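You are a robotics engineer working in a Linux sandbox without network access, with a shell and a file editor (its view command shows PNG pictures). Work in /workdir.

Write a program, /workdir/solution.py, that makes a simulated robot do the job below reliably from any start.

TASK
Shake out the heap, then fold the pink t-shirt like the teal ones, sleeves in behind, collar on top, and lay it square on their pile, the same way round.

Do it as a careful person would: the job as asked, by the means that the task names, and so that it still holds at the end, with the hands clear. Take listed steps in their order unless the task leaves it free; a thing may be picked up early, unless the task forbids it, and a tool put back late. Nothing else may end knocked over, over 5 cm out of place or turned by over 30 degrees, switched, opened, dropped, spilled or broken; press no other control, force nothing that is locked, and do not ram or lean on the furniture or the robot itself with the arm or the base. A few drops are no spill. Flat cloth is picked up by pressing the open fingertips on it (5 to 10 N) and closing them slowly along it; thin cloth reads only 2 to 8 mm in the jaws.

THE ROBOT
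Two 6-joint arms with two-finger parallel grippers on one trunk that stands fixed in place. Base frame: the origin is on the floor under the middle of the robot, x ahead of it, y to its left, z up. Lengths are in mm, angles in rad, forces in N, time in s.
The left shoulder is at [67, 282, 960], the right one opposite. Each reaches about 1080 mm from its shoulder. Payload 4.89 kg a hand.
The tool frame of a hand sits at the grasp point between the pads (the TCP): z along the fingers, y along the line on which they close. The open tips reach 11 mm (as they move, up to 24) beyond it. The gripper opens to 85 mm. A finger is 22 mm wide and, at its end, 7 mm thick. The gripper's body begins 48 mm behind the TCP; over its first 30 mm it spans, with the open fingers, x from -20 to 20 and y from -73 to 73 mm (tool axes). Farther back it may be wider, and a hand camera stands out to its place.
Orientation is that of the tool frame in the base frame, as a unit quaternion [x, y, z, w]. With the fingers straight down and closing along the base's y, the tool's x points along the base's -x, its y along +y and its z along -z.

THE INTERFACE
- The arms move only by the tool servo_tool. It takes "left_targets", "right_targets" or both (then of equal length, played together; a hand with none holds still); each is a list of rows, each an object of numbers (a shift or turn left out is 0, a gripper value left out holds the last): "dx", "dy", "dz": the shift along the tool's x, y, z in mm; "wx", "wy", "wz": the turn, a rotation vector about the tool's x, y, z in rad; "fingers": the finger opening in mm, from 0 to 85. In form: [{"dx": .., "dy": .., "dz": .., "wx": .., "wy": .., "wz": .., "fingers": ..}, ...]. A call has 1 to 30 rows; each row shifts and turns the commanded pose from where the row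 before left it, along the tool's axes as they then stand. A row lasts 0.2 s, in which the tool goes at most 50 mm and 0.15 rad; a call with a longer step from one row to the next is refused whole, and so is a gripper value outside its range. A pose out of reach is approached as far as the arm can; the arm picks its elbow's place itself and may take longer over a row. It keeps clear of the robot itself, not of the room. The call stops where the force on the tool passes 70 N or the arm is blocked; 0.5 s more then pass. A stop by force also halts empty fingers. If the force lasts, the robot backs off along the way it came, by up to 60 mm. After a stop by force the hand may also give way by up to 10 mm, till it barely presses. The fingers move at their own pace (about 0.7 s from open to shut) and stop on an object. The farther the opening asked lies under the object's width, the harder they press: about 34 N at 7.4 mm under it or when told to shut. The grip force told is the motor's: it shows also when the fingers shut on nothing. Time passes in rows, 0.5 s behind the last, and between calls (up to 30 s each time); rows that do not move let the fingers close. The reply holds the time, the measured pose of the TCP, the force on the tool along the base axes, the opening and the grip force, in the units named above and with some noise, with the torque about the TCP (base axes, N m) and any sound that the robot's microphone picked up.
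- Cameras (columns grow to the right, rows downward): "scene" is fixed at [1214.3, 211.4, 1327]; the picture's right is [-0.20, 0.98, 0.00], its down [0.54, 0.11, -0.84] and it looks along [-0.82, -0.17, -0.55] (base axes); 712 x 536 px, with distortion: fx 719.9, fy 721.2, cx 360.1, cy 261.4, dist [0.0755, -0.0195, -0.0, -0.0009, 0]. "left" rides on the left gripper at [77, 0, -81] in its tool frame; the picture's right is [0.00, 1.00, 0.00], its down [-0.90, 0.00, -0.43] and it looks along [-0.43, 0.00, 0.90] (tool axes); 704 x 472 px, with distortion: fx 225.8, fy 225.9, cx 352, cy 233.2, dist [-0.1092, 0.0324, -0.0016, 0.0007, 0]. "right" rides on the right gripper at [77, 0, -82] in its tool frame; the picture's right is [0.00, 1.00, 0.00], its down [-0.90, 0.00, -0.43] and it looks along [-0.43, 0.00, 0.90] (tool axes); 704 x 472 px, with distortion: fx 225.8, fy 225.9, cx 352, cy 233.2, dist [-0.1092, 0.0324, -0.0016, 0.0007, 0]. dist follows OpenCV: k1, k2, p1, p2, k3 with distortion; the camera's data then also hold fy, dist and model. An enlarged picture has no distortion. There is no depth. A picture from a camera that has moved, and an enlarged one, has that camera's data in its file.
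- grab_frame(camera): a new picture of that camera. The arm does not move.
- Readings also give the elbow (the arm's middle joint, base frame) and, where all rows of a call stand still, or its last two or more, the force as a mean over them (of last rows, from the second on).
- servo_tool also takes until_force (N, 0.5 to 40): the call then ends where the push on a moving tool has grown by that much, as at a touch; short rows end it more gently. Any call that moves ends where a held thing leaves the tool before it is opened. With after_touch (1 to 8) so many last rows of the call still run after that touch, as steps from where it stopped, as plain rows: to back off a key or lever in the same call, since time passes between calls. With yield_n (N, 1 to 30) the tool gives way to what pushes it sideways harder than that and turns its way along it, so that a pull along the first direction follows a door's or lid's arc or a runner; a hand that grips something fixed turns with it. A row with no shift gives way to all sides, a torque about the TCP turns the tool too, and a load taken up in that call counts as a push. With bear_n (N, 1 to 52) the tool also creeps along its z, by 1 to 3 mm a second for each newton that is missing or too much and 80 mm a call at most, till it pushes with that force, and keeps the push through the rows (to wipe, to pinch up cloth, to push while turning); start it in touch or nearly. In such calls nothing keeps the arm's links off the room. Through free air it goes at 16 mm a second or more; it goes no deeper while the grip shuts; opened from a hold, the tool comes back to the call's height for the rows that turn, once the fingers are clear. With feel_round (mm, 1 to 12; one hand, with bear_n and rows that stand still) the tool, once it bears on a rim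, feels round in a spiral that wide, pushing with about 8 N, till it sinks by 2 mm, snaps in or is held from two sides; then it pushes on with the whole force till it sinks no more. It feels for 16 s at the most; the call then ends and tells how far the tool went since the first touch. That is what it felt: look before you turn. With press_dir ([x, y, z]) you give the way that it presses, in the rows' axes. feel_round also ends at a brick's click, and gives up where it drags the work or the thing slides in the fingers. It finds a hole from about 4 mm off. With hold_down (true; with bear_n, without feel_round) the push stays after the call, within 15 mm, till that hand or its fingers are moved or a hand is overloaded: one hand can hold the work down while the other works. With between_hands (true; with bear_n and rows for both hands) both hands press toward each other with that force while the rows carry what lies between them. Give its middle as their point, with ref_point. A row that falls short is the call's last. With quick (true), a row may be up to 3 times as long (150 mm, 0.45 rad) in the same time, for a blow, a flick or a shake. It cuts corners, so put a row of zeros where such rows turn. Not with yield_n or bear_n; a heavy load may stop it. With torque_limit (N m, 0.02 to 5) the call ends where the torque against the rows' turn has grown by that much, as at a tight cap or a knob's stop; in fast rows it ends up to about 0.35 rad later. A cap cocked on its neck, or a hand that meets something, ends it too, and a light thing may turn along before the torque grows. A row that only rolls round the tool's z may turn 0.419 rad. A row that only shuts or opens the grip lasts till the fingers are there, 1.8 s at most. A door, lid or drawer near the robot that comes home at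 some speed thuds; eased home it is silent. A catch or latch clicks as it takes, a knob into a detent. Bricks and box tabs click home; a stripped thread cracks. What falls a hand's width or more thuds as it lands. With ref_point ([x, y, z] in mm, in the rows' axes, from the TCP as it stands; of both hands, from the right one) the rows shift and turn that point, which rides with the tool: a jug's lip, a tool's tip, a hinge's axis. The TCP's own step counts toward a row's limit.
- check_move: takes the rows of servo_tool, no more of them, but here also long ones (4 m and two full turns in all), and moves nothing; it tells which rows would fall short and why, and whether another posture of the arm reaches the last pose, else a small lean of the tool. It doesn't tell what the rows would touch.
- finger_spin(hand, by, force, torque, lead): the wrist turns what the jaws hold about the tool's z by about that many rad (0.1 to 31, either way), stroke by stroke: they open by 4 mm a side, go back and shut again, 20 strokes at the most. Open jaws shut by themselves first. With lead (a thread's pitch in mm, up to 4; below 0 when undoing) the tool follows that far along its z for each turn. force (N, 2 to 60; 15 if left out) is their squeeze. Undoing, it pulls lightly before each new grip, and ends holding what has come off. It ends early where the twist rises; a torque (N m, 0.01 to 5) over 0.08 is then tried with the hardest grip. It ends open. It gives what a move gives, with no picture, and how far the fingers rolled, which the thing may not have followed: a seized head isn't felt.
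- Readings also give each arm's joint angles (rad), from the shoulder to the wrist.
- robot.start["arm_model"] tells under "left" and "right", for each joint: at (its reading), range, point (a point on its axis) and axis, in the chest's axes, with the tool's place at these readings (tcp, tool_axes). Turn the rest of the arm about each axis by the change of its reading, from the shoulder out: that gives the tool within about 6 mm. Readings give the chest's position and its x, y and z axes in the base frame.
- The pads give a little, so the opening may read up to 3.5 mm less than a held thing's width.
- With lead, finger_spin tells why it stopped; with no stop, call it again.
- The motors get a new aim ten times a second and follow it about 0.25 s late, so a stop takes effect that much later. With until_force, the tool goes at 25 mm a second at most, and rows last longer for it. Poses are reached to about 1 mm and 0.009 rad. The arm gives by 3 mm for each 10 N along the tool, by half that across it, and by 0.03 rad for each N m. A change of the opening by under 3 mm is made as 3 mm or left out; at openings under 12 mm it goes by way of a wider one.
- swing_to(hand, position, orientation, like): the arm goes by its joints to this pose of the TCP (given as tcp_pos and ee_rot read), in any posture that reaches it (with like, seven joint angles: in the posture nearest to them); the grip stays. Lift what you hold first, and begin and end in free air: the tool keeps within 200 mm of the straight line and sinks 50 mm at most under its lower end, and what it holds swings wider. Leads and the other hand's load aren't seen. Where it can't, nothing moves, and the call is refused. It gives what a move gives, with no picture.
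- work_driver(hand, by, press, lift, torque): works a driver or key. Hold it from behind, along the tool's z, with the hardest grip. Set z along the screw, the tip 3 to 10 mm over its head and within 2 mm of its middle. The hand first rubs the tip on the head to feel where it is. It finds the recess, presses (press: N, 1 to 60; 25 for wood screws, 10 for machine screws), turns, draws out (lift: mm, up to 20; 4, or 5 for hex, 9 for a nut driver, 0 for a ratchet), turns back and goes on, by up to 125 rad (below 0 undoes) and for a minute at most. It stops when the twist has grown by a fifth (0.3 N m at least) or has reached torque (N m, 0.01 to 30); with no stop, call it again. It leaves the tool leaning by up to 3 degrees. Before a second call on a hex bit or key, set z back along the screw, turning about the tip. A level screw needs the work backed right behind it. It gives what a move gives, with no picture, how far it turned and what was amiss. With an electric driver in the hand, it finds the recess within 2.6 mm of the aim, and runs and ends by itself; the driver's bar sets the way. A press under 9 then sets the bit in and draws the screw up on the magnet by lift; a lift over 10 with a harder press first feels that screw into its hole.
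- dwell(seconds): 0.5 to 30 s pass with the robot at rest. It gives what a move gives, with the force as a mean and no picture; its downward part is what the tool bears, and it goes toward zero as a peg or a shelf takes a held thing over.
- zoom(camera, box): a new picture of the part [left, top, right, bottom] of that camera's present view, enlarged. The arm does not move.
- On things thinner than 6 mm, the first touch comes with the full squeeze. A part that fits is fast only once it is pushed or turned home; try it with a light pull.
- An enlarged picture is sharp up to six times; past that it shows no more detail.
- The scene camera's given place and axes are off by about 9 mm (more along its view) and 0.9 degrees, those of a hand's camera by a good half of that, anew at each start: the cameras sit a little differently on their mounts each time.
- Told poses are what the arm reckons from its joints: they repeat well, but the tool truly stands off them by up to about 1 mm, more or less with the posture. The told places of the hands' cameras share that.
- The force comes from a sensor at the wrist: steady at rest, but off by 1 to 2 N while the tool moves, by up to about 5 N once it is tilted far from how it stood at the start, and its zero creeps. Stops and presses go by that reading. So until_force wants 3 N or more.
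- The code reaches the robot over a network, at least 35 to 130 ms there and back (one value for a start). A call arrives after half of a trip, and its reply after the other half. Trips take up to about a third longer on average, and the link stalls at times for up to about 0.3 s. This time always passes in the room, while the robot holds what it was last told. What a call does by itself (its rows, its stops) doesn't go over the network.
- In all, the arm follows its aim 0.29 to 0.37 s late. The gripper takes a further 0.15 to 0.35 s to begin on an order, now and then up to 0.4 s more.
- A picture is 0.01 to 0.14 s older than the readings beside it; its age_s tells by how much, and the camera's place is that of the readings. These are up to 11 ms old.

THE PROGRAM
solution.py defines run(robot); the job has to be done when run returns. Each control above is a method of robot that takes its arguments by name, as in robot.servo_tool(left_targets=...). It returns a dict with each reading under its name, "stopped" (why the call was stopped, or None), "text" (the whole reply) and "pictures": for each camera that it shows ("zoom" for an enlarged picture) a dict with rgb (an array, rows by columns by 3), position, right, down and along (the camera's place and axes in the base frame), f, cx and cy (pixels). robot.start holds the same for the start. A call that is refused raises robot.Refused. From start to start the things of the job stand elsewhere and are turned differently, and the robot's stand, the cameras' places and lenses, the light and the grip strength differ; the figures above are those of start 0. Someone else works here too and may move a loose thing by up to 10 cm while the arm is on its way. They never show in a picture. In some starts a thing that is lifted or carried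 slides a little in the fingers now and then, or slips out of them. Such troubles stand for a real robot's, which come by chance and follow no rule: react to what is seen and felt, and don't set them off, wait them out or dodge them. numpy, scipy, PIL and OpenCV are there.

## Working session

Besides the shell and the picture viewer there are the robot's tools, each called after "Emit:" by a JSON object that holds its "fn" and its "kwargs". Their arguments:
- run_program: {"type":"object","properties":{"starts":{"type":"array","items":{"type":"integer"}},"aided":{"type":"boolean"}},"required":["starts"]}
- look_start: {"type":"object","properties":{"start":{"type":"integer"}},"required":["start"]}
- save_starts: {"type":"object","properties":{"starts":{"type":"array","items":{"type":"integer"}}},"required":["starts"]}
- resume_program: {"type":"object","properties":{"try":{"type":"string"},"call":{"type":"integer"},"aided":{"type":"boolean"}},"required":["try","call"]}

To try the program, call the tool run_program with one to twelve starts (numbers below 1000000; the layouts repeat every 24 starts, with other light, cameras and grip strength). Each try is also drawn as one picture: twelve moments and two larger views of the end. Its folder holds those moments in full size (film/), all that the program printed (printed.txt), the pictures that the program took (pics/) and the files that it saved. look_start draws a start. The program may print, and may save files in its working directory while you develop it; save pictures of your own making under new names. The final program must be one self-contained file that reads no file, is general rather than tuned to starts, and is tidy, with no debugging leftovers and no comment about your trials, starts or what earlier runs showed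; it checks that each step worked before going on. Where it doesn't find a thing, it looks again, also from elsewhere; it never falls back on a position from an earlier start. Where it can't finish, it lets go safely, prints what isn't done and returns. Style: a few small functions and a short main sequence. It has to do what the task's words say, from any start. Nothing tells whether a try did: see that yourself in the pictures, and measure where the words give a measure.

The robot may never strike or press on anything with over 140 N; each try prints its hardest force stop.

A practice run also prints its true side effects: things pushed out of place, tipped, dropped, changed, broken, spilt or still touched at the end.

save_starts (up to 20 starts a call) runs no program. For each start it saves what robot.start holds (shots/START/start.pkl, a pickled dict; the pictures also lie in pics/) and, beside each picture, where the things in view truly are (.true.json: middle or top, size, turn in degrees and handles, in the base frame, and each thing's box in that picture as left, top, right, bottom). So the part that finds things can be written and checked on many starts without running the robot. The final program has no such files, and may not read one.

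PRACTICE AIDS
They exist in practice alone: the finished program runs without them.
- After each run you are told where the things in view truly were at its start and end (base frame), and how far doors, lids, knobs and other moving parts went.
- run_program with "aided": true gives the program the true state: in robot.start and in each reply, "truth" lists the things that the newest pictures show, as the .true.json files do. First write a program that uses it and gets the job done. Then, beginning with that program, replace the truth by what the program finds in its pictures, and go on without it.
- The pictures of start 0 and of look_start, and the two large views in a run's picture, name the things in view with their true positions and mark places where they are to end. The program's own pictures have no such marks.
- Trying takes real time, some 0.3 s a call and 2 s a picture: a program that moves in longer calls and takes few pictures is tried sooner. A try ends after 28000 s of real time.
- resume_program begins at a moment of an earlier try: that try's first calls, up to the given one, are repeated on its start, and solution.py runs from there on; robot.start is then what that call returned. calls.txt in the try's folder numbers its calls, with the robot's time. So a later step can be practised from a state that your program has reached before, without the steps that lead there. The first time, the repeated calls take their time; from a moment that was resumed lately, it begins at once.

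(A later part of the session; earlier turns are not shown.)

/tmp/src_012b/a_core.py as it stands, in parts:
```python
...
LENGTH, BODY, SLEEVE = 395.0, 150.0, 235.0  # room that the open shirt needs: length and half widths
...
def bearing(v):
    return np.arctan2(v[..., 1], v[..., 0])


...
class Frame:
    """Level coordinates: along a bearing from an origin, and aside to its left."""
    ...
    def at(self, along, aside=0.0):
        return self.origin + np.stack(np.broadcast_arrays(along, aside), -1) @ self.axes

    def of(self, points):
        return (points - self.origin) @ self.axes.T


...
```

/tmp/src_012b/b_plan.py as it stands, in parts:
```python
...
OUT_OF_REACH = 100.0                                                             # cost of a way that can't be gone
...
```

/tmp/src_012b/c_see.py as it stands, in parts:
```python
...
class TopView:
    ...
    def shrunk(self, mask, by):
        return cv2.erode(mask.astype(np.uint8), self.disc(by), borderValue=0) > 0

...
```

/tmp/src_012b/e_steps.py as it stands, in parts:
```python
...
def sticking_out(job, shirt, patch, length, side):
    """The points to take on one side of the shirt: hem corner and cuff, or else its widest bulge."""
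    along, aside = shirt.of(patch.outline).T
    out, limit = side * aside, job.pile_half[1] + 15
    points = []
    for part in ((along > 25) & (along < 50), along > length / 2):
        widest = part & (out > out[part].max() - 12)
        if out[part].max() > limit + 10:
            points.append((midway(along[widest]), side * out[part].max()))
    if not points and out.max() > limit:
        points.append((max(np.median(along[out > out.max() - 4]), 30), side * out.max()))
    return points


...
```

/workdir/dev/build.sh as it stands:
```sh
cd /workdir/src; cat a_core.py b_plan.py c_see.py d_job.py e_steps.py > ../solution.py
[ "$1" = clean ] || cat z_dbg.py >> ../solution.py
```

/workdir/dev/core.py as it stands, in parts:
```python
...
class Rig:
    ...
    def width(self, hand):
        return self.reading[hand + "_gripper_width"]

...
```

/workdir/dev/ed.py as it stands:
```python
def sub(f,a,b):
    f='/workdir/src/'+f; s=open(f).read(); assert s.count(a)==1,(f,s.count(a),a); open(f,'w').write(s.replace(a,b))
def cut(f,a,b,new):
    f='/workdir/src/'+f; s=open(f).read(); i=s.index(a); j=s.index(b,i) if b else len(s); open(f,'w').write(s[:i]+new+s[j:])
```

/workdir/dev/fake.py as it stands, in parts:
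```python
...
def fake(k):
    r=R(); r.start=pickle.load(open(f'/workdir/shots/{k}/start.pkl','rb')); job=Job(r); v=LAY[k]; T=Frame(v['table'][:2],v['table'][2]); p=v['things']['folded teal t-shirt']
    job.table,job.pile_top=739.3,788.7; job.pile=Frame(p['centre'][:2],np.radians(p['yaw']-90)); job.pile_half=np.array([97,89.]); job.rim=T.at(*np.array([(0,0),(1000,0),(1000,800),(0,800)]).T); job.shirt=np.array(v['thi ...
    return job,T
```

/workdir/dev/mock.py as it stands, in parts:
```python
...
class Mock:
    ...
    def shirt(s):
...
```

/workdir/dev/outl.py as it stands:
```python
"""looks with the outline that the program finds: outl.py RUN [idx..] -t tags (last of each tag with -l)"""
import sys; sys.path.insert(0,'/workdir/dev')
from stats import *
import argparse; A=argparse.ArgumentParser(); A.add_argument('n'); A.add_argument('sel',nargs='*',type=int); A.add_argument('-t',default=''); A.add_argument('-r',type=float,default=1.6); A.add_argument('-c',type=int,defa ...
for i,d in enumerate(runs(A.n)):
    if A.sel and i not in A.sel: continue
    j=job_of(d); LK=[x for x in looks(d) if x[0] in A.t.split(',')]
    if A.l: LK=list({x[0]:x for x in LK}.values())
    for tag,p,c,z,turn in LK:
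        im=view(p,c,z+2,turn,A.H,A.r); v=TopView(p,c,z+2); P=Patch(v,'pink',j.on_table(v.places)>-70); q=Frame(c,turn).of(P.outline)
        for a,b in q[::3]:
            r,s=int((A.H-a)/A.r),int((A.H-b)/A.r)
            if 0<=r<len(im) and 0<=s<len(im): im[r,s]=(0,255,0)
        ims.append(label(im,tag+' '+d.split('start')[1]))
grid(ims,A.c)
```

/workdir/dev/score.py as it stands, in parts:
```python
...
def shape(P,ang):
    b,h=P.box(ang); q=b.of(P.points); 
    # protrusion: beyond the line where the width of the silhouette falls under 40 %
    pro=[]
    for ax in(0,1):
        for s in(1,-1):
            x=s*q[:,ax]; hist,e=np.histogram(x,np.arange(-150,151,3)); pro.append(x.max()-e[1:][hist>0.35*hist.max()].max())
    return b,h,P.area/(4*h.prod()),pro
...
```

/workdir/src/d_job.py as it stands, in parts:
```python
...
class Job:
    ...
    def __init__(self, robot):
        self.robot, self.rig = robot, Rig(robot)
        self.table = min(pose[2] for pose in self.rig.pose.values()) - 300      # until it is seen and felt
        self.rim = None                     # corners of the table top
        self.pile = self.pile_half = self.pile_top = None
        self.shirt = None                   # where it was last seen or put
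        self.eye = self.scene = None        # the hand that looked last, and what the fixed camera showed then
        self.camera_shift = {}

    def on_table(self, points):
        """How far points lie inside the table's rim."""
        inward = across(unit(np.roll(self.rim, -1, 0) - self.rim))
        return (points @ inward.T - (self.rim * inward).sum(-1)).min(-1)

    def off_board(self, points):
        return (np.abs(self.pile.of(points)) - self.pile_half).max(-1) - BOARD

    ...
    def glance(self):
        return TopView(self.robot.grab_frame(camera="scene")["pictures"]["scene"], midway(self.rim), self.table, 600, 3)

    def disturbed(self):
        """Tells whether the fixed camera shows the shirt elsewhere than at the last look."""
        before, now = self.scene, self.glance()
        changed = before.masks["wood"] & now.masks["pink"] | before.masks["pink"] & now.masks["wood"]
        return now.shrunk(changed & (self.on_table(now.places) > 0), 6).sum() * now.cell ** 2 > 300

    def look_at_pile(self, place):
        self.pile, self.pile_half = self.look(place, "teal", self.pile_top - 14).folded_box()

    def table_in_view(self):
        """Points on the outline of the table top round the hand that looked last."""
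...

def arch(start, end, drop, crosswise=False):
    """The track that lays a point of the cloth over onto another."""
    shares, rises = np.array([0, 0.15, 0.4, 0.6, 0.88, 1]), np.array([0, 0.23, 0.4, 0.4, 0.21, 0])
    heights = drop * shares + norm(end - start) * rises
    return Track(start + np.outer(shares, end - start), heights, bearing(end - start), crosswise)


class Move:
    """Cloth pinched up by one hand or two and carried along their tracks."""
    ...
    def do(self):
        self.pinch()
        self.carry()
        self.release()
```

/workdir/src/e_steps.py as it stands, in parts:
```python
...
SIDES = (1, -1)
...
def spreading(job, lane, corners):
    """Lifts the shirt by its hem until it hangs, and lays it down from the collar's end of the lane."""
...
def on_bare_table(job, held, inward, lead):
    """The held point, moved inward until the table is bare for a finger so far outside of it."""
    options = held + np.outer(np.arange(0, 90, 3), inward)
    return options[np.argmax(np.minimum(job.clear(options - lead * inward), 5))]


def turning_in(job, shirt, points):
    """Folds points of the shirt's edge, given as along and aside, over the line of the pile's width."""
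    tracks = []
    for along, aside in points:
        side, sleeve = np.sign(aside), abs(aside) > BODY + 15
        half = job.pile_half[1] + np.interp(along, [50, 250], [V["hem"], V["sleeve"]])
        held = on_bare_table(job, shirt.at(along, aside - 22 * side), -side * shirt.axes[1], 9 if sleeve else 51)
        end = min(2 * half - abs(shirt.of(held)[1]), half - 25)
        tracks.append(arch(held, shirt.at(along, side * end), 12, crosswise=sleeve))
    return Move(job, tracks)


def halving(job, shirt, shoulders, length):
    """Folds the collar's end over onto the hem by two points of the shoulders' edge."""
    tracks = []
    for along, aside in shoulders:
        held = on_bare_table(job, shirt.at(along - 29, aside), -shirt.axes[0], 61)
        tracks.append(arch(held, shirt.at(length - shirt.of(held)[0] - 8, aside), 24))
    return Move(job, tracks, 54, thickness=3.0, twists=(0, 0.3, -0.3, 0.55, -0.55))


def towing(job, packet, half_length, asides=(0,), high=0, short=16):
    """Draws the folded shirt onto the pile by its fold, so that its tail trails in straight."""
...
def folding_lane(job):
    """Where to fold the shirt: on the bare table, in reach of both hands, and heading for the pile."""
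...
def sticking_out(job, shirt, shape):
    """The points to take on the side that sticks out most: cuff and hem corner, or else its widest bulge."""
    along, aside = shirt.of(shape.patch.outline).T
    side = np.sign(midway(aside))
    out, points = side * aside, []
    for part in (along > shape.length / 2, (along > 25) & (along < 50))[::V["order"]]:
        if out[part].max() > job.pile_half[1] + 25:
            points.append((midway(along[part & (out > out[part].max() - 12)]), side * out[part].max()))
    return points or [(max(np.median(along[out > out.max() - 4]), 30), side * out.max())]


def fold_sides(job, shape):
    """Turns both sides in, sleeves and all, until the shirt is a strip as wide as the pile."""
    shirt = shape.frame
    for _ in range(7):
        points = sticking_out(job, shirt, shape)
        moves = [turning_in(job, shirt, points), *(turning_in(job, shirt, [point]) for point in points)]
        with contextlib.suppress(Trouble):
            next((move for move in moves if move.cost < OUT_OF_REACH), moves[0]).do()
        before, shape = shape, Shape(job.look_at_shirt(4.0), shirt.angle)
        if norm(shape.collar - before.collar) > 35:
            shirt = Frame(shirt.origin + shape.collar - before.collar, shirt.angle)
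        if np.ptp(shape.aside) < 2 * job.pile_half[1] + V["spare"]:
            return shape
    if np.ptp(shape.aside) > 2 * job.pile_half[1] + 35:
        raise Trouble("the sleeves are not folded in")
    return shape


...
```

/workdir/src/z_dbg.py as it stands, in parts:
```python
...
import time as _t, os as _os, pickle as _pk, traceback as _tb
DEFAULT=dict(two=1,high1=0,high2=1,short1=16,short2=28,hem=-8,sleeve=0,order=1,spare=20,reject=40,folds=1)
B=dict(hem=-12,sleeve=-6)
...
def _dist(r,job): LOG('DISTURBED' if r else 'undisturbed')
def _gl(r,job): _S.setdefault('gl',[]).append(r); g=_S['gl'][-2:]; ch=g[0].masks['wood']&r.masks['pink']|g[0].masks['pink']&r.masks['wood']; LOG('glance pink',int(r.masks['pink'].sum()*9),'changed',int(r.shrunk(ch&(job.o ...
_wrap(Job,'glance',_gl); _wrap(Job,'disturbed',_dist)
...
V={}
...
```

```bash
cd /workdir; python - <<'E'
exec(open('dev/ed.py').read())
cut('d_job.py','    def disturbed(self):','    def look_at_pile','''    def disturbed(self):
        """Tells whether the fixed camera shows the shirt elsewhere than at the last look, but never twice in a row."""
        before, now = self.scene, self.glance()
        changed = before.masks["wood"] & now.masks["pink"] | before.masks["pink"] & now.masks["wood"]
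        bright = np.minimum(before.hsv[..., 2], now.hsv[..., 2]) > 120          # the arms mirror both colours dimly
        area = now.shrunk(changed & bright & (self.on_table(now.places) > 0), 6).sum() * now.cell ** 2
        self.alarmed = area > 900 and not self.alarmed
        return self.alarmed

''')
sub('d_job.py','''        self.camera_shift = {}
''','''        self.alarmed = False
        self.camera_shift = {}
''')
cut('e_steps.py','def turning_in','def halving','''def turning_in(job, shirt, points):
    """Folds points of the shirt's edge, given as along and aside, over the line of the pile's width."""
    tracks = []
    for along, aside in points:
        side = np.sign(aside)
        half = job.pile_half[1] + np.interp(along, [50, 250], [V["hem"], V["sleeve"]]) - V["single"] * (len(points) == 1)
        held = on_bare_table(job, shirt.at(along, aside - 22 * side), -side * shirt.axes[1], 44)
        end = min(2 * half - abs(shirt.of(held)[1]), half - 25)
        tracks.append(arch(held, shirt.at(along, side * end), 12))
    return Move(job, tracks)


''')
sub('e_steps.py','''(along > shape.length / 2, (along > 25) & (along < 50))[::V["order"]]''','''((along > 25) & (along < 50), along > shape.length / 2)''')
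sub('e_steps.py','cuff and hem corner, or','hem corner and cuff, or')
sub('d_job.py','def arch(start, end, drop, crosswise=False):','def arch(start, end, drop):')
sub('d_job.py','bearing(end - start), crosswise)','bearing(end - start))')
cut('z_dbg.py','DEFAULT=','_log=','''DEFAULT=dict(two=1,high1=0,high2=1,short1=16,short2=28,hem=-10,sleeve=-3,single=4,spare=20,reject=40,folds=1)
VARIANTS={}
''')
sub('z_dbg.py',"ch&(job.on_table(r.places)>0)","ch&(job.on_table(r.places)>0)&(np.minimum(g[0].hsv[...,2],r.hsv[...,2])>120)")
E
sh dev/build.sh; cat > dev/lanes.py <<'E'
import sys; exec(open('/workdir/dev/fake.py').read())
def one(k):
    job,T=fake(k); lane=folding_lane(job); c=lambda m:'%5.1f'%min(m.cost,999)
    near=min(SIDES,key=lambda s:job.on_table(lane.at(290,200*s))); room=200+job.on_table(lane.at(290,200*near))
    o=f'L{k:<2d} vu {np.int32(T.of(lane.origin))} rel {np.degrees(lane.angle-job.pile.angle):3.0f} room {room:3.0f} board {job.off_board(lane.at(390,np.array([-75,0,75]))).min():3.0f} spread{c(spreading(job,lane,lane.at(75,np.array([140,-140]))))}'
    for s in(near,-near):
        pts=[(38,s*146),(280,s*195)]; o+=' | side'+c(turning_in(job,lane,pts))+c(turning_in(job,lane,pts[:1]))+c(turning_in(job,lane,pts[1:]))
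    o+=' | half'+c(halving(job,lane,[(370,66*s) for s in SIDES],390)); P=Frame(lane.at(95),lane.angle)
    return o+' | tow'+c(towing(job,P,97,(58,-58),1,28))+c(towing(job,P,97))
from multiprocessing import Pool
with Pool(2) as P:
    for r in P.imap(one,[int(a) for a in sys.argv[1:]] or range(24)): print(r,flush=True)
E
export OMP_NUM_THREADS=1; time python dev/lanes.py
```

```text
L0  vu [291   7] rel  10 room 258 board   3 spread  1.3 | side  0.2  0.2  0.0 | side456.0  0.7  0.0 | half  0.4 | tow  0.7  0.0
L1  vu [202  -5] rel   0 room 213 board  57 spread  9.6 | side  0.0  0.0  0.0 | side309.5  1.9308.2 | half  3.9 | tow575.6  0.0
L2  vu [180  -2] rel   0 room 212 board  17 spread  2.1 | side  0.0  0.0  0.0 | side306.9  0.0  0.5 | half  2.2 | tow  3.8  0.2
L3  vu [287  43] rel  20 room 190 board  55 spread  4.1 | side  3.5  0.0  0.0 | side999.0  0.0  0.0 | half  4.4 | tow857.3  0.0
L4  vu [245  10] rel   0 room 226 board  87 spread  1.9 | side  0.0  0.0  0.0 | side  0.1  0.1  0.2 | half  1.0 | tow106.6  0.0
L5  vu [234   5] rel   0 room 220 board  67 spread  3.2 | side  0.0  0.0  0.0 | side  2.3  1.2  1.2 | half  1.1 | tow427.0  0.0
L6  vu [175  15] rel -10 room 218 board  30 spread  0.7 | side  0.0  0.0  0.0 | side  0.0  0.0  0.0 | half  0.9 | tow  1.5  0.0
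L7  vu [193   5] rel   0 room 214 board  37 spread  3.2 | side  1.9  0.0  0.1 | side  0.0  0.0  0.0 | half  2.6 | tow583.8  0.2
L8  vu [207 -13] rel -10 room 198 board  20 spread  3.5 | side  0.5  0.0  0.0 | side797.2  0.0  0.0 | half  2.2 | tow524.3  0.0
L9  vu [185  22] rel -10 room 216 board  30 spread  0.7 | side  0.0  0.0  0.0 | side  0.8  0.0  0.0 | half  0.9 | tow  2.7  0.0
L10 vu [233  -2] rel   0 room 219 board  27 spread  1.8 | side  0.0  0.0  0.0 | side  0.1  0.0  0.2 | half  1.0 | tow  3.5  0.0
L11 vu [459 131] rel  60 room 285 board  57 spread  0.5 | side  0.2  0.0  0.0 | side489.8  0.0  0.0 | half  0.6 | tow775.3  0.0
L12 vu [192   4] rel   0 room 219 board  37 spread  2.2 | side  0.0  0.0  0.0 | side  1.4  0.0  0.5 | half  1.0 | tow  3.4  0.0
L13 vu [169  11] rel   0 room 212 board  67 spread  3.3 | side  0.0  0.0  0.0 | side  1.3  0.0  1.4 | half  1.1 | tow433.8  0.0
L14 vu [228 -12] rel   0 room 223 board  17 spread  3.5 | side  0.0  0.0  0.0 | side  1.9  0.9  1.2 | half  1.7 | tow107.4  0.0
L15 vu [234  23] rel  10 room 225 board  13 spread  2.4 | side  0.0  0.0  0.0 | side  2.3  0.0  0.2 | half  1.8 | tow  3.3  0.0
L16 vu [164  33] rel   0 room 218 board  37 spread  0.7 | side  0.0  0.0  0.0 | side  0.1  0.0  0.0 | half  1.0 | tow  2.2  0.0
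L17 vu [305   0] rel -10 room 291 board  30 spread  0.7 | side  0.0  0.0  0.0 | side  4.0  0.0  0.0 | half  0.3 | tow  1.0  0.0
L18 vu [359 100] rel  50 room 211 board  19 spread  4.0 | side  2.7  0.5  0.0 | side999.0  2.3  0.0 | half  1.7 | tow950.9  0.0
L19 vu [187   7] rel   0 room 218 board  27 spread  1.7 | side  0.0  0.0  0.0 | side  0.0  0.0  0.0 | half  0.7 | tow107.0  0.0
L20 vu [230   5] rel   0 room 221 board  47 spread  0.2 | side  0.0  0.0  0.0 | side  0.0  0.0  0.0 | half  0.9 | tow  2.6  0.0
L21 vu [201  13] rel -10 room 222 board  30 spread  1.6 | side  0.0  0.0  0.0 | side  2.4  0.0  0.0 | half  1.6 | tow  3.2  0.0
L22 vu [374 107] rel  60 room 223 board  47 spread  0.7 | side  0.4  0.0  0.0 | side618.4  0.2  0.0 | half  0.6 | tow828.3  0.0
L23 vu [231  -2] rel -10 room 227 board  30 spread  1.1 | side  0.0  0.0  0.0 | side  0.9  0.0  0.0 | half  1.7 | tow  2.8  0.0
real	2m15.469s
user	3m4.347s
sys	1m15.777s
```

```bash
cd /workdir; python - <<'E'
exec(open('dev/ed.py').read())
sub('e_steps.py','def turning_in(job, shirt, points):','def turning_in(job, shirt, points, utmost=BODY + 25):')
sub('e_steps.py','shirt.at(along, aside - 22 * side), -side','shirt.at(along, side * min(abs(aside) - 22, utmost)), -side')
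sub('e_steps.py','''        moves = [turning_in(job, shirt, points), *(turning_in(job, shirt, [point]) for point in points)]
        with contextlib.suppress(Trouble):
            next((move for move in moves if move.cost < OUT_OF_REACH), moves[0]).do()
''','''        for chosen, utmost in itertools.product((points, points[:1]), (BODY + 25, BODY, BODY - 15)):
            move = turning_in(job, shirt, chosen, utmost)
            if move.cost < OUT_OF_REACH:
                break
        with contextlib.suppress(Trouble):
            move.do()
''')
E
sed -i "s/c(turning_in(job,lane,pts))+c(turning_in(job,lane,pts\[:1\]))+c(turning_in(job,lane,pts\[1:\]))/''.join(c(turning_in(job,lane,q,u))+' ' for q in(pts,pts[1:]) for u in(175,150,135))/" dev/lanes.py; sh dev/build.sh; export OMP_NUM_THREADS=1; python dev/lanes.py 0 1 2 8 11 22
```

```text
L0  vu [291   7] rel  10 room 258 board   3 spread  1.3 | side  0.2   0.2   0.2   0.0   0.0   0.0  | side456.0 456.1 456.4   0.0   0.0   0.0  | half  0.4 | tow  0.7  0.0
L1  vu [202  -5] rel   0 room 213 board  57 spread  9.6 | side  0.0   0.0   0.0   0.0   0.0   0.0  | side309.5   5.0   4.2 308.2   3.4   2.6  | half  3.9 | tow575.6  0.0
L2  vu [250   0] rel  10 room 231 board  13 spread  3.7 | side  0.0   0.1   0.0   0.0   0.0   0.0  | side  4.0   2.4   2.1   1.7   1.2   1.0  | half  2.2 | tow  4.0  0.2
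L8  vu [207 -13] rel -10 room 198 board  20 spread  3.5 | side  0.5   0.5   0.5   0.0   0.0   0.0  | side797.2 797.2 797.2   0.0   0.0   0.0  | half  2.2 | tow524.3  0.0
L11 vu [459 131] rel  60 room 285 board  57 spread  0.5 | side  0.2   0.2   0.2   0.0   0.0   0.0  | side489.8 490.7 490.6   0.0   0.0   0.0  | half  0.6 | tow775.3  0.0
L22 vu [374 107] rel  60 room 223 board  47 spread  0.7 | side  0.4   0.4   0.4   0.0   0.0   0.0  | side618.4 619.6 619.3   0.0   0.0   0.0  | half  0.6 | tow828.3  0.0
```

```bash
cd /workdir; python - <<'E'
exec(open('dev/ed.py').read())
sub('z_dbg.py','VARIANTS={}','''VARIANTS={k:dict(DEFAULT,**v) for k,v in {939:dict(high1=2),940:dict(high1=2),947:dict(high1=2),942:dict(high2=0),948:dict(high2=0)}.items()}''')
E
sh dev/build.sh; export OMP_NUM_THREADS=1; python dev/mock.py 937 948
```

```text
937 1 sim 119 cpu 27 gap 26 room 4 lane vu[202   4] -2 first [300 210] 88 1.8rl 6.5rl 0.0rl 5.7rl 4.2rl 0.0l two-hand tow cost 572.2
948 12 sim 124 cpu 23 gap 18 room 19 lane vu[251   8] 5 first [162  16] -10 1.0lr 2.2lr 0.0rl 0.4rl 1.2rl 3.6rl two-hand tow cost 3.6
```

Emit:
{"fn": "run_program", "kwargs": {"starts": [936,937,939,940,942,944,946,947,948,950,954,959]}}

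```text
start 936: the program ran to its end; ended at 189 s after 114 calls; force stops 0; side effects: none; picture: runs/014_start936/film.png
truly, at the start (base frame, mm): pink t-shirt middle [718.0, 7.0, 773.0], its own corners (two of the hem, then the upper outer ends) [[632.0, 49.0, 746.0], [686.0, -21.0, 742.0], [733.0, -98.0, 742.0], [748.0, 104.0, 741.0]], the middle of its top edge [809.0, -23.0, 755.0], 23% lying open; folded teal t-shirt middle [474.0, 314.0, 779.0], turned -138.0 degrees; folded teal t-shirt middle [474.0, 306.0, 759.0], turned -140.0 degrees; laundry board middle [475.0, 306.0, 744.0], turned -139.0 degrees
truly, at the end (base frame, mm): pink t-shirt middle [486.0, 279.0, 802.0], its own corners (two of the hem, then the upper outer ends) [[553.0, 223.0, 798.0], [508.0, 177.0, 804.0], [481.0, 266.0, 794.0], [512.0, 331.0, 805.0]], the middle of its top edge [527.0, 197.0, 802.0], 27% lying open; folded teal t-shirt middle [495.0, 291.0, 779.0], turned -138.0 degrees; folded teal t-shirt middle [495.0, 282.0, 759.0], turned -141.0 degrees; laundry board middle [496.0, 283.0, 744.0], turned -140.0 degrees

start 937: the program ran to its end; ended at 169 s after 100 calls; force stops 0; side effects: none; picture: runs/014_start937/film.png
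truly, at the start (base frame, mm): pink t-shirt middle [800.0, 71.0, 773.0], its own corners (two of the hem, then the upper outer ends) [[765.0, 161.0, 746.0], [758.0, 72.0, 742.0], [739.0, -16.0, 742.0], [888.0, 122.0, 741.0]], the middle of its top edge [846.0, -13.0, 755.0], 23% lying open; folded teal t-shirt middle [803.0, 461.0, 779.0], turned 178.0 degrees; folded teal t-shirt middle [797.0, 455.0, 759.0], turned 176.0 degrees; laundry board middle [799.0, 455.0, 744.0], turned 177.0 degrees
truly, at the end (base frame, mm): pink t-shirt middle [805.0, 474.0, 802.0], its own corners (two of the hem, then the upper outer ends) [[830.0, 371.0, 801.0], [770.0, 370.0, 799.0], [773.0, 478.0, 797.0], [872.0, 527.0, 803.0]], the middle of its top edge [802.0, 390.0, 795.0], 28% lying open; folded teal t-shirt middle [803.0, 461.0, 779.0], turned 178.0 degrees; folded teal t-shirt middle [797.0, 455.0, 759.0], turned 176.0 degrees; laundry board middle [799.0, 455.0, 744.0], turned 177.0 degrees

start 939: the program ran to its end; ended at 243 s after 158 calls; force stops 0; side effects: none; picture: runs/014_start939/film.png
truly, at the start (base frame, mm): pink t-shirt middle [614.0, 495.0, 773.0], its own corners (two of the hem, then the upper outer ends) [[522.0, 520.0, 746.0], [588.0, 461.0, 742.0], [648.0, 394.0, 742.0], [626.0, 595.0, 741.0]], the middle of its top edge [709.0, 482.0, 755.0], 23% lying open; folded teal t-shirt middle [300.0, 770.0, 779.0], turned -132.0 degrees; folded teal t-shirt middle [301.0, 762.0, 759.0], turned -135.0 degrees; laundry board middle [302.0, 763.0, 744.0], turned -133.0 degrees
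truly, at the end (base frame, mm): pink t-shirt middle [300.0, 770.0, 805.0], its own corners (two of the hem, then the upper outer ends) [[399.0, 746.0, 808.0], [293.0, 656.0, 777.0], [257.0, 719.0, 794.0], [284.0, 797.0, 801.0]], the middle of its top edge [343.0, 699.0, 794.0], 26% lying open; folded teal t-shirt middle [285.0, 786.0, 779.0], turned -133.0 degrees; folded teal t-shirt middle [301.0, 762.0, 759.0], turned -135.0 degrees; laundry board middle [302.0, 763.0, 744.0], turned -133.0 degrees
Not done: the shirt does not lie square on the pile

start 940: the program ran to its end; ended at 223 s after 128 calls; force stops 0; side effects: none; picture: runs/014_start940/film.png
truly, at the start (base frame, mm): pink t-shirt middle [619.0, -5.0, 773.0], its own corners (two of the hem, then the upper outer ends) [[562.0, 71.0, 746.0], [579.0, -16.0, 742.0], [586.0, -106.0, 742.0], [690.0, 68.0, 741.0]], the middle of its top edge [687.0, -73.0, 755.0], 22% lying open; folded teal t-shirt middle [647.0, 456.0, 779.0], turned -176.0 degrees; folded teal t-shirt middle [642.0, 450.0, 759.0], turned -179.0 degrees
truly, at the end (base frame, mm): pink t-shirt middle [639.0, 470.0, 805.0], its own corners (two of the hem, then the upper outer ends) [[710.0, 377.0, 800.0], [650.0, 356.0, 800.0], [590.0, 499.0, 806.0], [667.0, 483.0, 795.0]], the middle of its top edge [640.0, 397.0, 803.0], 28% lying open; folded teal t-shirt middle [647.0, 456.0, 779.0], turned -176.0 degrees; folded teal t-shirt middle [642.0, 450.0, 759.0], turned -179.0 degrees; laundry board middle [643.0, 449.0, 744.0], turned -178.0 degrees

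start 942: the program ran to its end; ended at 175 s after 108 calls; force stops 0; side effects: none; picture: runs/014_start942/film.png
truly, at the start (base frame, mm): pink t-shirt middle [595.0, -150.0, 773.0], its own corners (two of the hem, then the upper outer ends) [[578.0, -56.0, 746.0], [554.0, -141.0, 742.0], [520.0, -225.0, 742.0], [691.0, -116.0, 741.0]], the middle of its top edge [626.0, -241.0, 755.0], 23% lying open; folded teal t-shirt middle [551.0, 271.0, 779.0], turned -178.0 degrees; folded teal t-shirt middle [546.0, 264.0, 759.0], turned 179.0 degrees; laundry board middle [547.0, 264.0, 744.0], turned -179.0 degrees
truly, at the end (base frame, mm): pink t-shirt middle [545.0, 272.0, 802.0], its own corners (two of the hem, then the upper outer ends) [[587.0, 164.0, 796.0], [514.0, 164.0, 798.0], [501.0, 274.0, 799.0], [593.0, 322.0, 800.0]], the middle of its top edge [550.0, 190.0, 798.0], 28% lying open; folded teal t-shirt middle [551.0, 280.0, 779.0], turned -178.0 degrees; folded teal t-shirt middle [546.0, 264.0, 759.0], turned 179.0 degrees; laundry board middle [547.0, 264.0, 744.0], turned -179.0 degrees

start 944: the program ran to its end; ended at 193 s after 112 calls; force stops 0; side effects: none; picture: runs/014_start944/film.png
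truly, at the start (base frame, mm): pink t-shirt middle [669.0, 421.0, 773.0], its own corners (two of the hem, then the upper outer ends) [[604.0, 491.0, 746.0], [629.0, 406.0, 742.0], [645.0, 317.0, 742.0], [732.0, 500.0, 741.0]], the middle of its top edge [743.0, 360.0, 755.0], 23% lying open; folded teal t-shirt middle [328.0, 661.0, 779.0], turned -123.0 degrees; folded teal t-shirt middle [330.0, 653.0, 759.0], turned -126.0 degrees; laundry board middle [331.0, 654.0, 744.0], turned -124.0 degrees
truly, at the end (base frame, mm): pink t-shirt middle [315.0, 667.0, 803.0], its own corners (two of the hem, then the upper outer ends) [[391.0, 639.0, 798.0], [347.0, 576.0, 808.0], [308.0, 632.0, 805.0], [312.0, 709.0, 801.0]], the middle of its top edge [393.0, 620.0, 797.0], 27% lying open; folded teal t-shirt middle [321.0, 669.0, 779.0], turned -124.0 degrees; folded teal t-shirt middle [331.0, 655.0, 759.0], turned -126.0 degrees; laundry board middle [331.0, 654.0, 744.0], turned -124.0 degrees

start 946: the program ran to its end; ended at 166 s after 103 calls; force stops 0; side effects: none; picture: runs/014_start946/film.png
truly, at the start (base frame, mm): pink t-shirt middle [680.0, 30.0, 773.0], its own corners (two of the hem, then the upper outer ends) [[683.0, 125.0, 746.0], [641.0, 47.0, 742.0], [589.0, -27.0, 742.0], [780.0, 41.0, 741.0]], the middle of its top edge [689.0, -66.0, 755.0], 22% lying open; folded teal t-shirt middle [635.0, 398.0, 779.0], turned -177.0 degrees; folded teal t-shirt middle [630.0, 391.0, 759.0], turned 180.0 degrees; laundry board middle [631.0, 391.0, 744.0], turned -179.0 degrees
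truly, at the end (base frame, mm): pink t-shirt middle [630.0, 397.0, 803.0], its own corners (two of the hem, then the upper outer ends) [[663.0, 294.0, 797.0], [599.0, 297.0, 801.0], [609.0, 420.0, 795.0], [672.0, 434.0, 801.0]], the middle of its top edge [622.0, 314.0, 795.0], 29% lying open; folded teal t-shirt middle [635.0, 398.0, 779.0], turned -177.0 degrees; folded teal t-shirt middle [630.0, 391.0, 759.0], turned 180.0 degrees; laundry board middle [631.0, 391.0, 744.0], turned -179.0 degrees

start 947: the program ran to its end; ended at 164 s after 103 calls; force stops 0; side effects: tee board was pushed out of place; picture: runs/014_start947/film.png
truly, at the start (base frame, mm): pink t-shirt middle [454.0, 320.0, 773.0], its own corners (two of the hem, then the upper outer ends) [[426.0, 411.0, 746.0], [412.0, 324.0, 742.0], [387.0, 237.0, 742.0], [545.0, 364.0, 741.0]], the middle of its top edge [494.0, 232.0, 755.0], 23% lying open; folded teal t-shirt middle [450.0, 705.0, 779.0], turned -177.0 degrees; folded teal t-shirt middle [445.0, 698.0, 759.0], turned 180.0 degrees; laundry board middle [446.0, 698.0, 744.0], turned -179.0 degrees
truly, at the end (base frame, mm): pink t-shirt middle [633.0, 447.0, 750.0], its own corners (two of the hem, then the upper outer ends) [[799.0, 361.0, 750.0], [822.0, 402.0, 761.0], [523.0, 489.0, 749.0], [612.0, 534.0, 760.0]], the middle of its top edge [454.0, 444.0, 751.0], 40% lying open
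Not done: the shirt is not folded to the pile's size

start 948: the program ran to its end; ended at 165 s after 104 calls; force stops 0; side effects: none; picture: runs/014_start948/film.png
truly, at the start (base frame, mm): pink t-shirt middle [625.0, -133.0, 773.0], its own corners (two of the hem, then the upper outer ends) [[635.0, -38.0, 746.0], [587.0, -113.0, 742.0], [531.0, -183.0, 742.0], [726.0, -129.0, 741.0]], the middle of its top edge [627.0, -229.0, 755.0], 22% lying open; folded teal t-shirt middle [642.0, 265.0, 779.0], turned 175.0 degrees; folded teal t-shirt middle [636.0, 259.0, 759.0], turned 172.0 degrees; laundry board middle [637.0, 259.0, 744.0], turned 174.0 degrees
truly, at the end (base frame, mm): pink t-shirt middle [638.0, 264.0, 802.0], its own corners (two of the hem, then the upper outer ends) [[661.0, 177.0, 795.0], [581.0, 191.0, 804.0], [606.0, 251.0, 806.0], [711.0, 282.0, 799.0]], the middle of its top edge [620.0, 170.0, 790.0], 28% lying open; folded teal t-shirt middle [644.0, 281.0, 779.0], turned 175.0 degrees; folded teal t-shirt middle [636.0, 259.0, 759.0], turned 172.0 degrees; laundry board middle [637.0, 259.0, 744.0], turned 174.0 degrees

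start 950: the program ran to its end; ended at 171 s after 103 calls; force stops 0; side effects: none; picture: runs/014_start950/film.png
truly, at the start (base frame, mm): pink t-shirt middle [663.0, 39.0, 773.0], its own corners (two of the hem, then the upper outer ends) [[622.0, 126.0, 746.0], [621.0, 37.0, 742.0], [609.0, -52.0, 742.0], [747.0, 95.0, 741.0]], the middle of its top edge [715.0, -42.0, 755.0], 23% lying open; folded teal t-shirt middle [684.0, 434.0, 779.0], turned -179.0 degrees; folded teal t-shirt middle [679.0, 428.0, 759.0], turned 178.0 degrees; laundry board middle [680.0, 428.0, 744.0], turned 180.0 degrees
truly, at the end (base frame, mm): pink t-shirt middle [678.0, 439.0, 802.0], its own corners (two of the hem, then the upper outer ends) [[712.0, 340.0, 800.0], [652.0, 348.0, 802.0], [676.0, 438.0, 794.0], [722.0, 496.0, 799.0]], the middle of its top edge [678.0, 351.0, 795.0], 27% lying open; folded teal t-shirt middle [684.0, 435.0, 779.0], turned -179.0 degrees; folded teal t-shirt middle [679.0, 428.0, 759.0], turned 178.0 degrees; laundry board middle [680.0, 428.0, 744.0], turned 180.0 degrees

start 954: the program ran to its end; ended at 188 s after 68 calls; force stops 0; side effects: none; picture: runs/014_start954/film.png
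truly, at the start (base frame, mm): pink t-shirt middle [843.0, 124.0, 773.0], its own corners (two of the hem, then the upper outer ends) [[809.0, 214.0, 746.0], [801.0, 125.0, 742.0], [782.0, 37.0, 742.0], [931.0, 174.0, 741.0]], the middle of its top edge [888.0, 40.0, 755.0], 22% lying open
truly, at the end (base frame, mm): pink t-shirt middle [812.0, 241.0, 751.0], its own corners (two of the hem, then the upper outer ends) [[950.0, 240.0, 756.0], [864.0, 29.0, 742.0], [713.0, 170.0, 741.0], [821.0, 431.0, 751.0]], the middle of its top edge [743.0, 344.0, 742.0], 60% lying open
Not done: the shirt is not shaken out flat

start 959: the program ran to its end; ended at 182 s after 113 calls; force stops 0; side effects: tee board was pushed out of place; picture: runs/014_start959/film.png
truly, at the start (base frame, mm): pink t-shirt middle [684.0, -248.0, 773.0], its own corners (two of the hem, then the upper outer ends) [[673.0, -153.0, 746.0], [644.0, -238.0, 742.0], [605.0, -319.0, 742.0], [782.0, -221.0, 741.0]], the middle of its top edge [709.0, -341.0, 755.0], 23% lying open; folded teal t-shirt middle [608.0, 151.0, 779.0], turned -169.0 degrees; folded teal t-shirt middle [604.0, 144.0, 759.0], turned -171.0 degrees; laundry board middle [605.0, 144.0, 744.0], turned -170.0 degrees
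truly, at the end (base frame, mm): pink t-shirt middle [621.0, 103.0, 802.0], its own corners (two of the hem, then the upper outer ends) [[657.0, 15.0, 800.0], [605.0, 8.0, 804.0], [620.0, 103.0, 800.0], [666.0, 118.0, 806.0]], the middle of its top edge [629.0, 11.0, 799.0], 27% lying open; folded teal t-shirt middle [628.0, 99.0, 779.0], turned -171.0 degrees; folded teal t-shirt middle [624.0, 92.0, 759.0], turned -174.0 degrees; laundry board middle [624.0, 93.0, 744.0], turned -172.0 degrees
```

```bash
cd /workdir; python dev/score.py 14; grep -H "TROUBLE\|DISTURBED" runs/014*/log.txt | cut -c6-140; python dev/outl.py 14 -t strip,half,placed -l -c 9 -r 2.0 -H 210
```

```text
936 L0  | half 187x195 fill 0.88 out 11 print 126 | placed 187x184 fill 0.91 out  6 print 126 turn -6.6 edges collar  40 fold -47 far  -6 near  23 
937 L1  | half 191x185 fill 0.94 out  5 print 132 | placed 195x177 fill 0.93 out  5 print 122 turn  3.4 edges collar   1 fold   3 far  -4 near  -0 
939 L3  | half 166x196 fill 0.90 out  2 print  91 | placed 173x131 fill 0.79 out  6 print   0 turn -5.1 edges collar  -5 fold -20 far   2 near -48 high1=2
940 L4  | half 187x184 fill 0.93 out  5 print  62 | placed 195x187 fill 0.90 out  4 print  69 turn  8.3 edges collar  12 fold  -4 far   9 near  -1 high1=2
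942 L6  | half 196x185 fill 0.91 out  6 print 116 | placed 192x189 fill 0.88 out  8 print 123 turn -1.4 edges collar   8 fold -14 far   7 near   3 high2=0
944 L8  | half 196x189 fill 0.85 out 14 print 122 | placed 190x192 fill 0.85 out 11 print 119 turn  3.3 edges collar  -4 fold   0 far   4 near   4 
946 L10 | half 239x182 fill 0.79 out 47 print 129 | placed 189x185 fill 0.93 out  2 print 127 turn -2.9 edges collar   5 fold -11 far  -3 near   8 
947 L11 | half 376x182 fill 0.67 out 58 print  16 high1=2
948 L12 | half 225x198 fill 0.79 out 31 print 122 | placed 191x186 fill 0.92 out  6 print 125 turn  0.1 edges collar   6 fold -13 far   3 near   3 high2=0
950 L14 | half 197x188 fill 0.91 out  2 print 120 | placed 189x176 fill 0.93 out  4 print 112 turn  3.0 edges collar   2 fold  -9 far  -7 near   5 
954 L18 
959 L23 | half 205x182 fill 0.91 out 12 print 125 | placed 191x180 fill 0.94 out  6 print 127 turn -1.7 edges collar  52 fold -60 far   8 near  -4 
014_start939/log.txt:TROUBLE in check_pile : the shirt does not lie square on the pile
014_start940/log.txt:TROUBLE in carry : the cloth could not be carried all the way
014_start940/log.txt:TROUBLE in carry : the cloth could not be carried all the way
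014_start942/log.txt:DISTURBED
014_start942/log.txt:TROUBLE in pinch : the shirt was moved
014_start947/log.txt:TROUBLE in carry : the cloth could not be carried all the way
014_start947/log.txt:TROUBLE in fold_in_half : the shirt is not folded to the pile's size
014_start947/log.txt:TROUBLE in fold : the shirt is not folded to the pile's size
014_start954/log.txt:TROUBLE in carry : the cloth could not be carried all the way
014_start954/log.txt:TROUBLE in spread : the cloth could not be carried all the way
014_start954/log.txt:TROUBLE in pinch : the cloth cannot be taken where it lies
014_start954/log.txt:TROUBLE in shake_out : the cloth cannot be taken where it lies
014_start954/log.txt:TROUBLE in pinch : the cloth cannot be taken where it lies
014_start954/log.txt:TROUBLE in shake_out : the cloth cannot be taken where it lies
014_start954/log.txt:TROUBLE in pinch : the cloth cannot be taken where it lies
014_start954/log.txt:TROUBLE in shake_out : the cloth cannot be taken where it lies
014_start954/log.txt:TROUBLE in pinch : the cloth cannot be taken where it lies
014_start954/log.txt:TROUBLE in shake_out : the cloth cannot be taken where it lies
014_start954/log.txt:TROUBLE in pinch : the cloth cannot be taken where it lies
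014_start954/log.txt:TROUBLE in shake_out : the cloth cannot be taken where it lies
014_start954/log.txt:TROUBLE in pinch : the cloth cannot be taken where it lies
014_start954/log.txt:TROUBLE in shake_out : the cloth cannot be taken where it lies
014_start954/log.txt:TROUBLE in open_out : the shirt is not shaken out flat
014_start954/log.txt:TROUBLE in fold : the shirt is not shaken out flat
```

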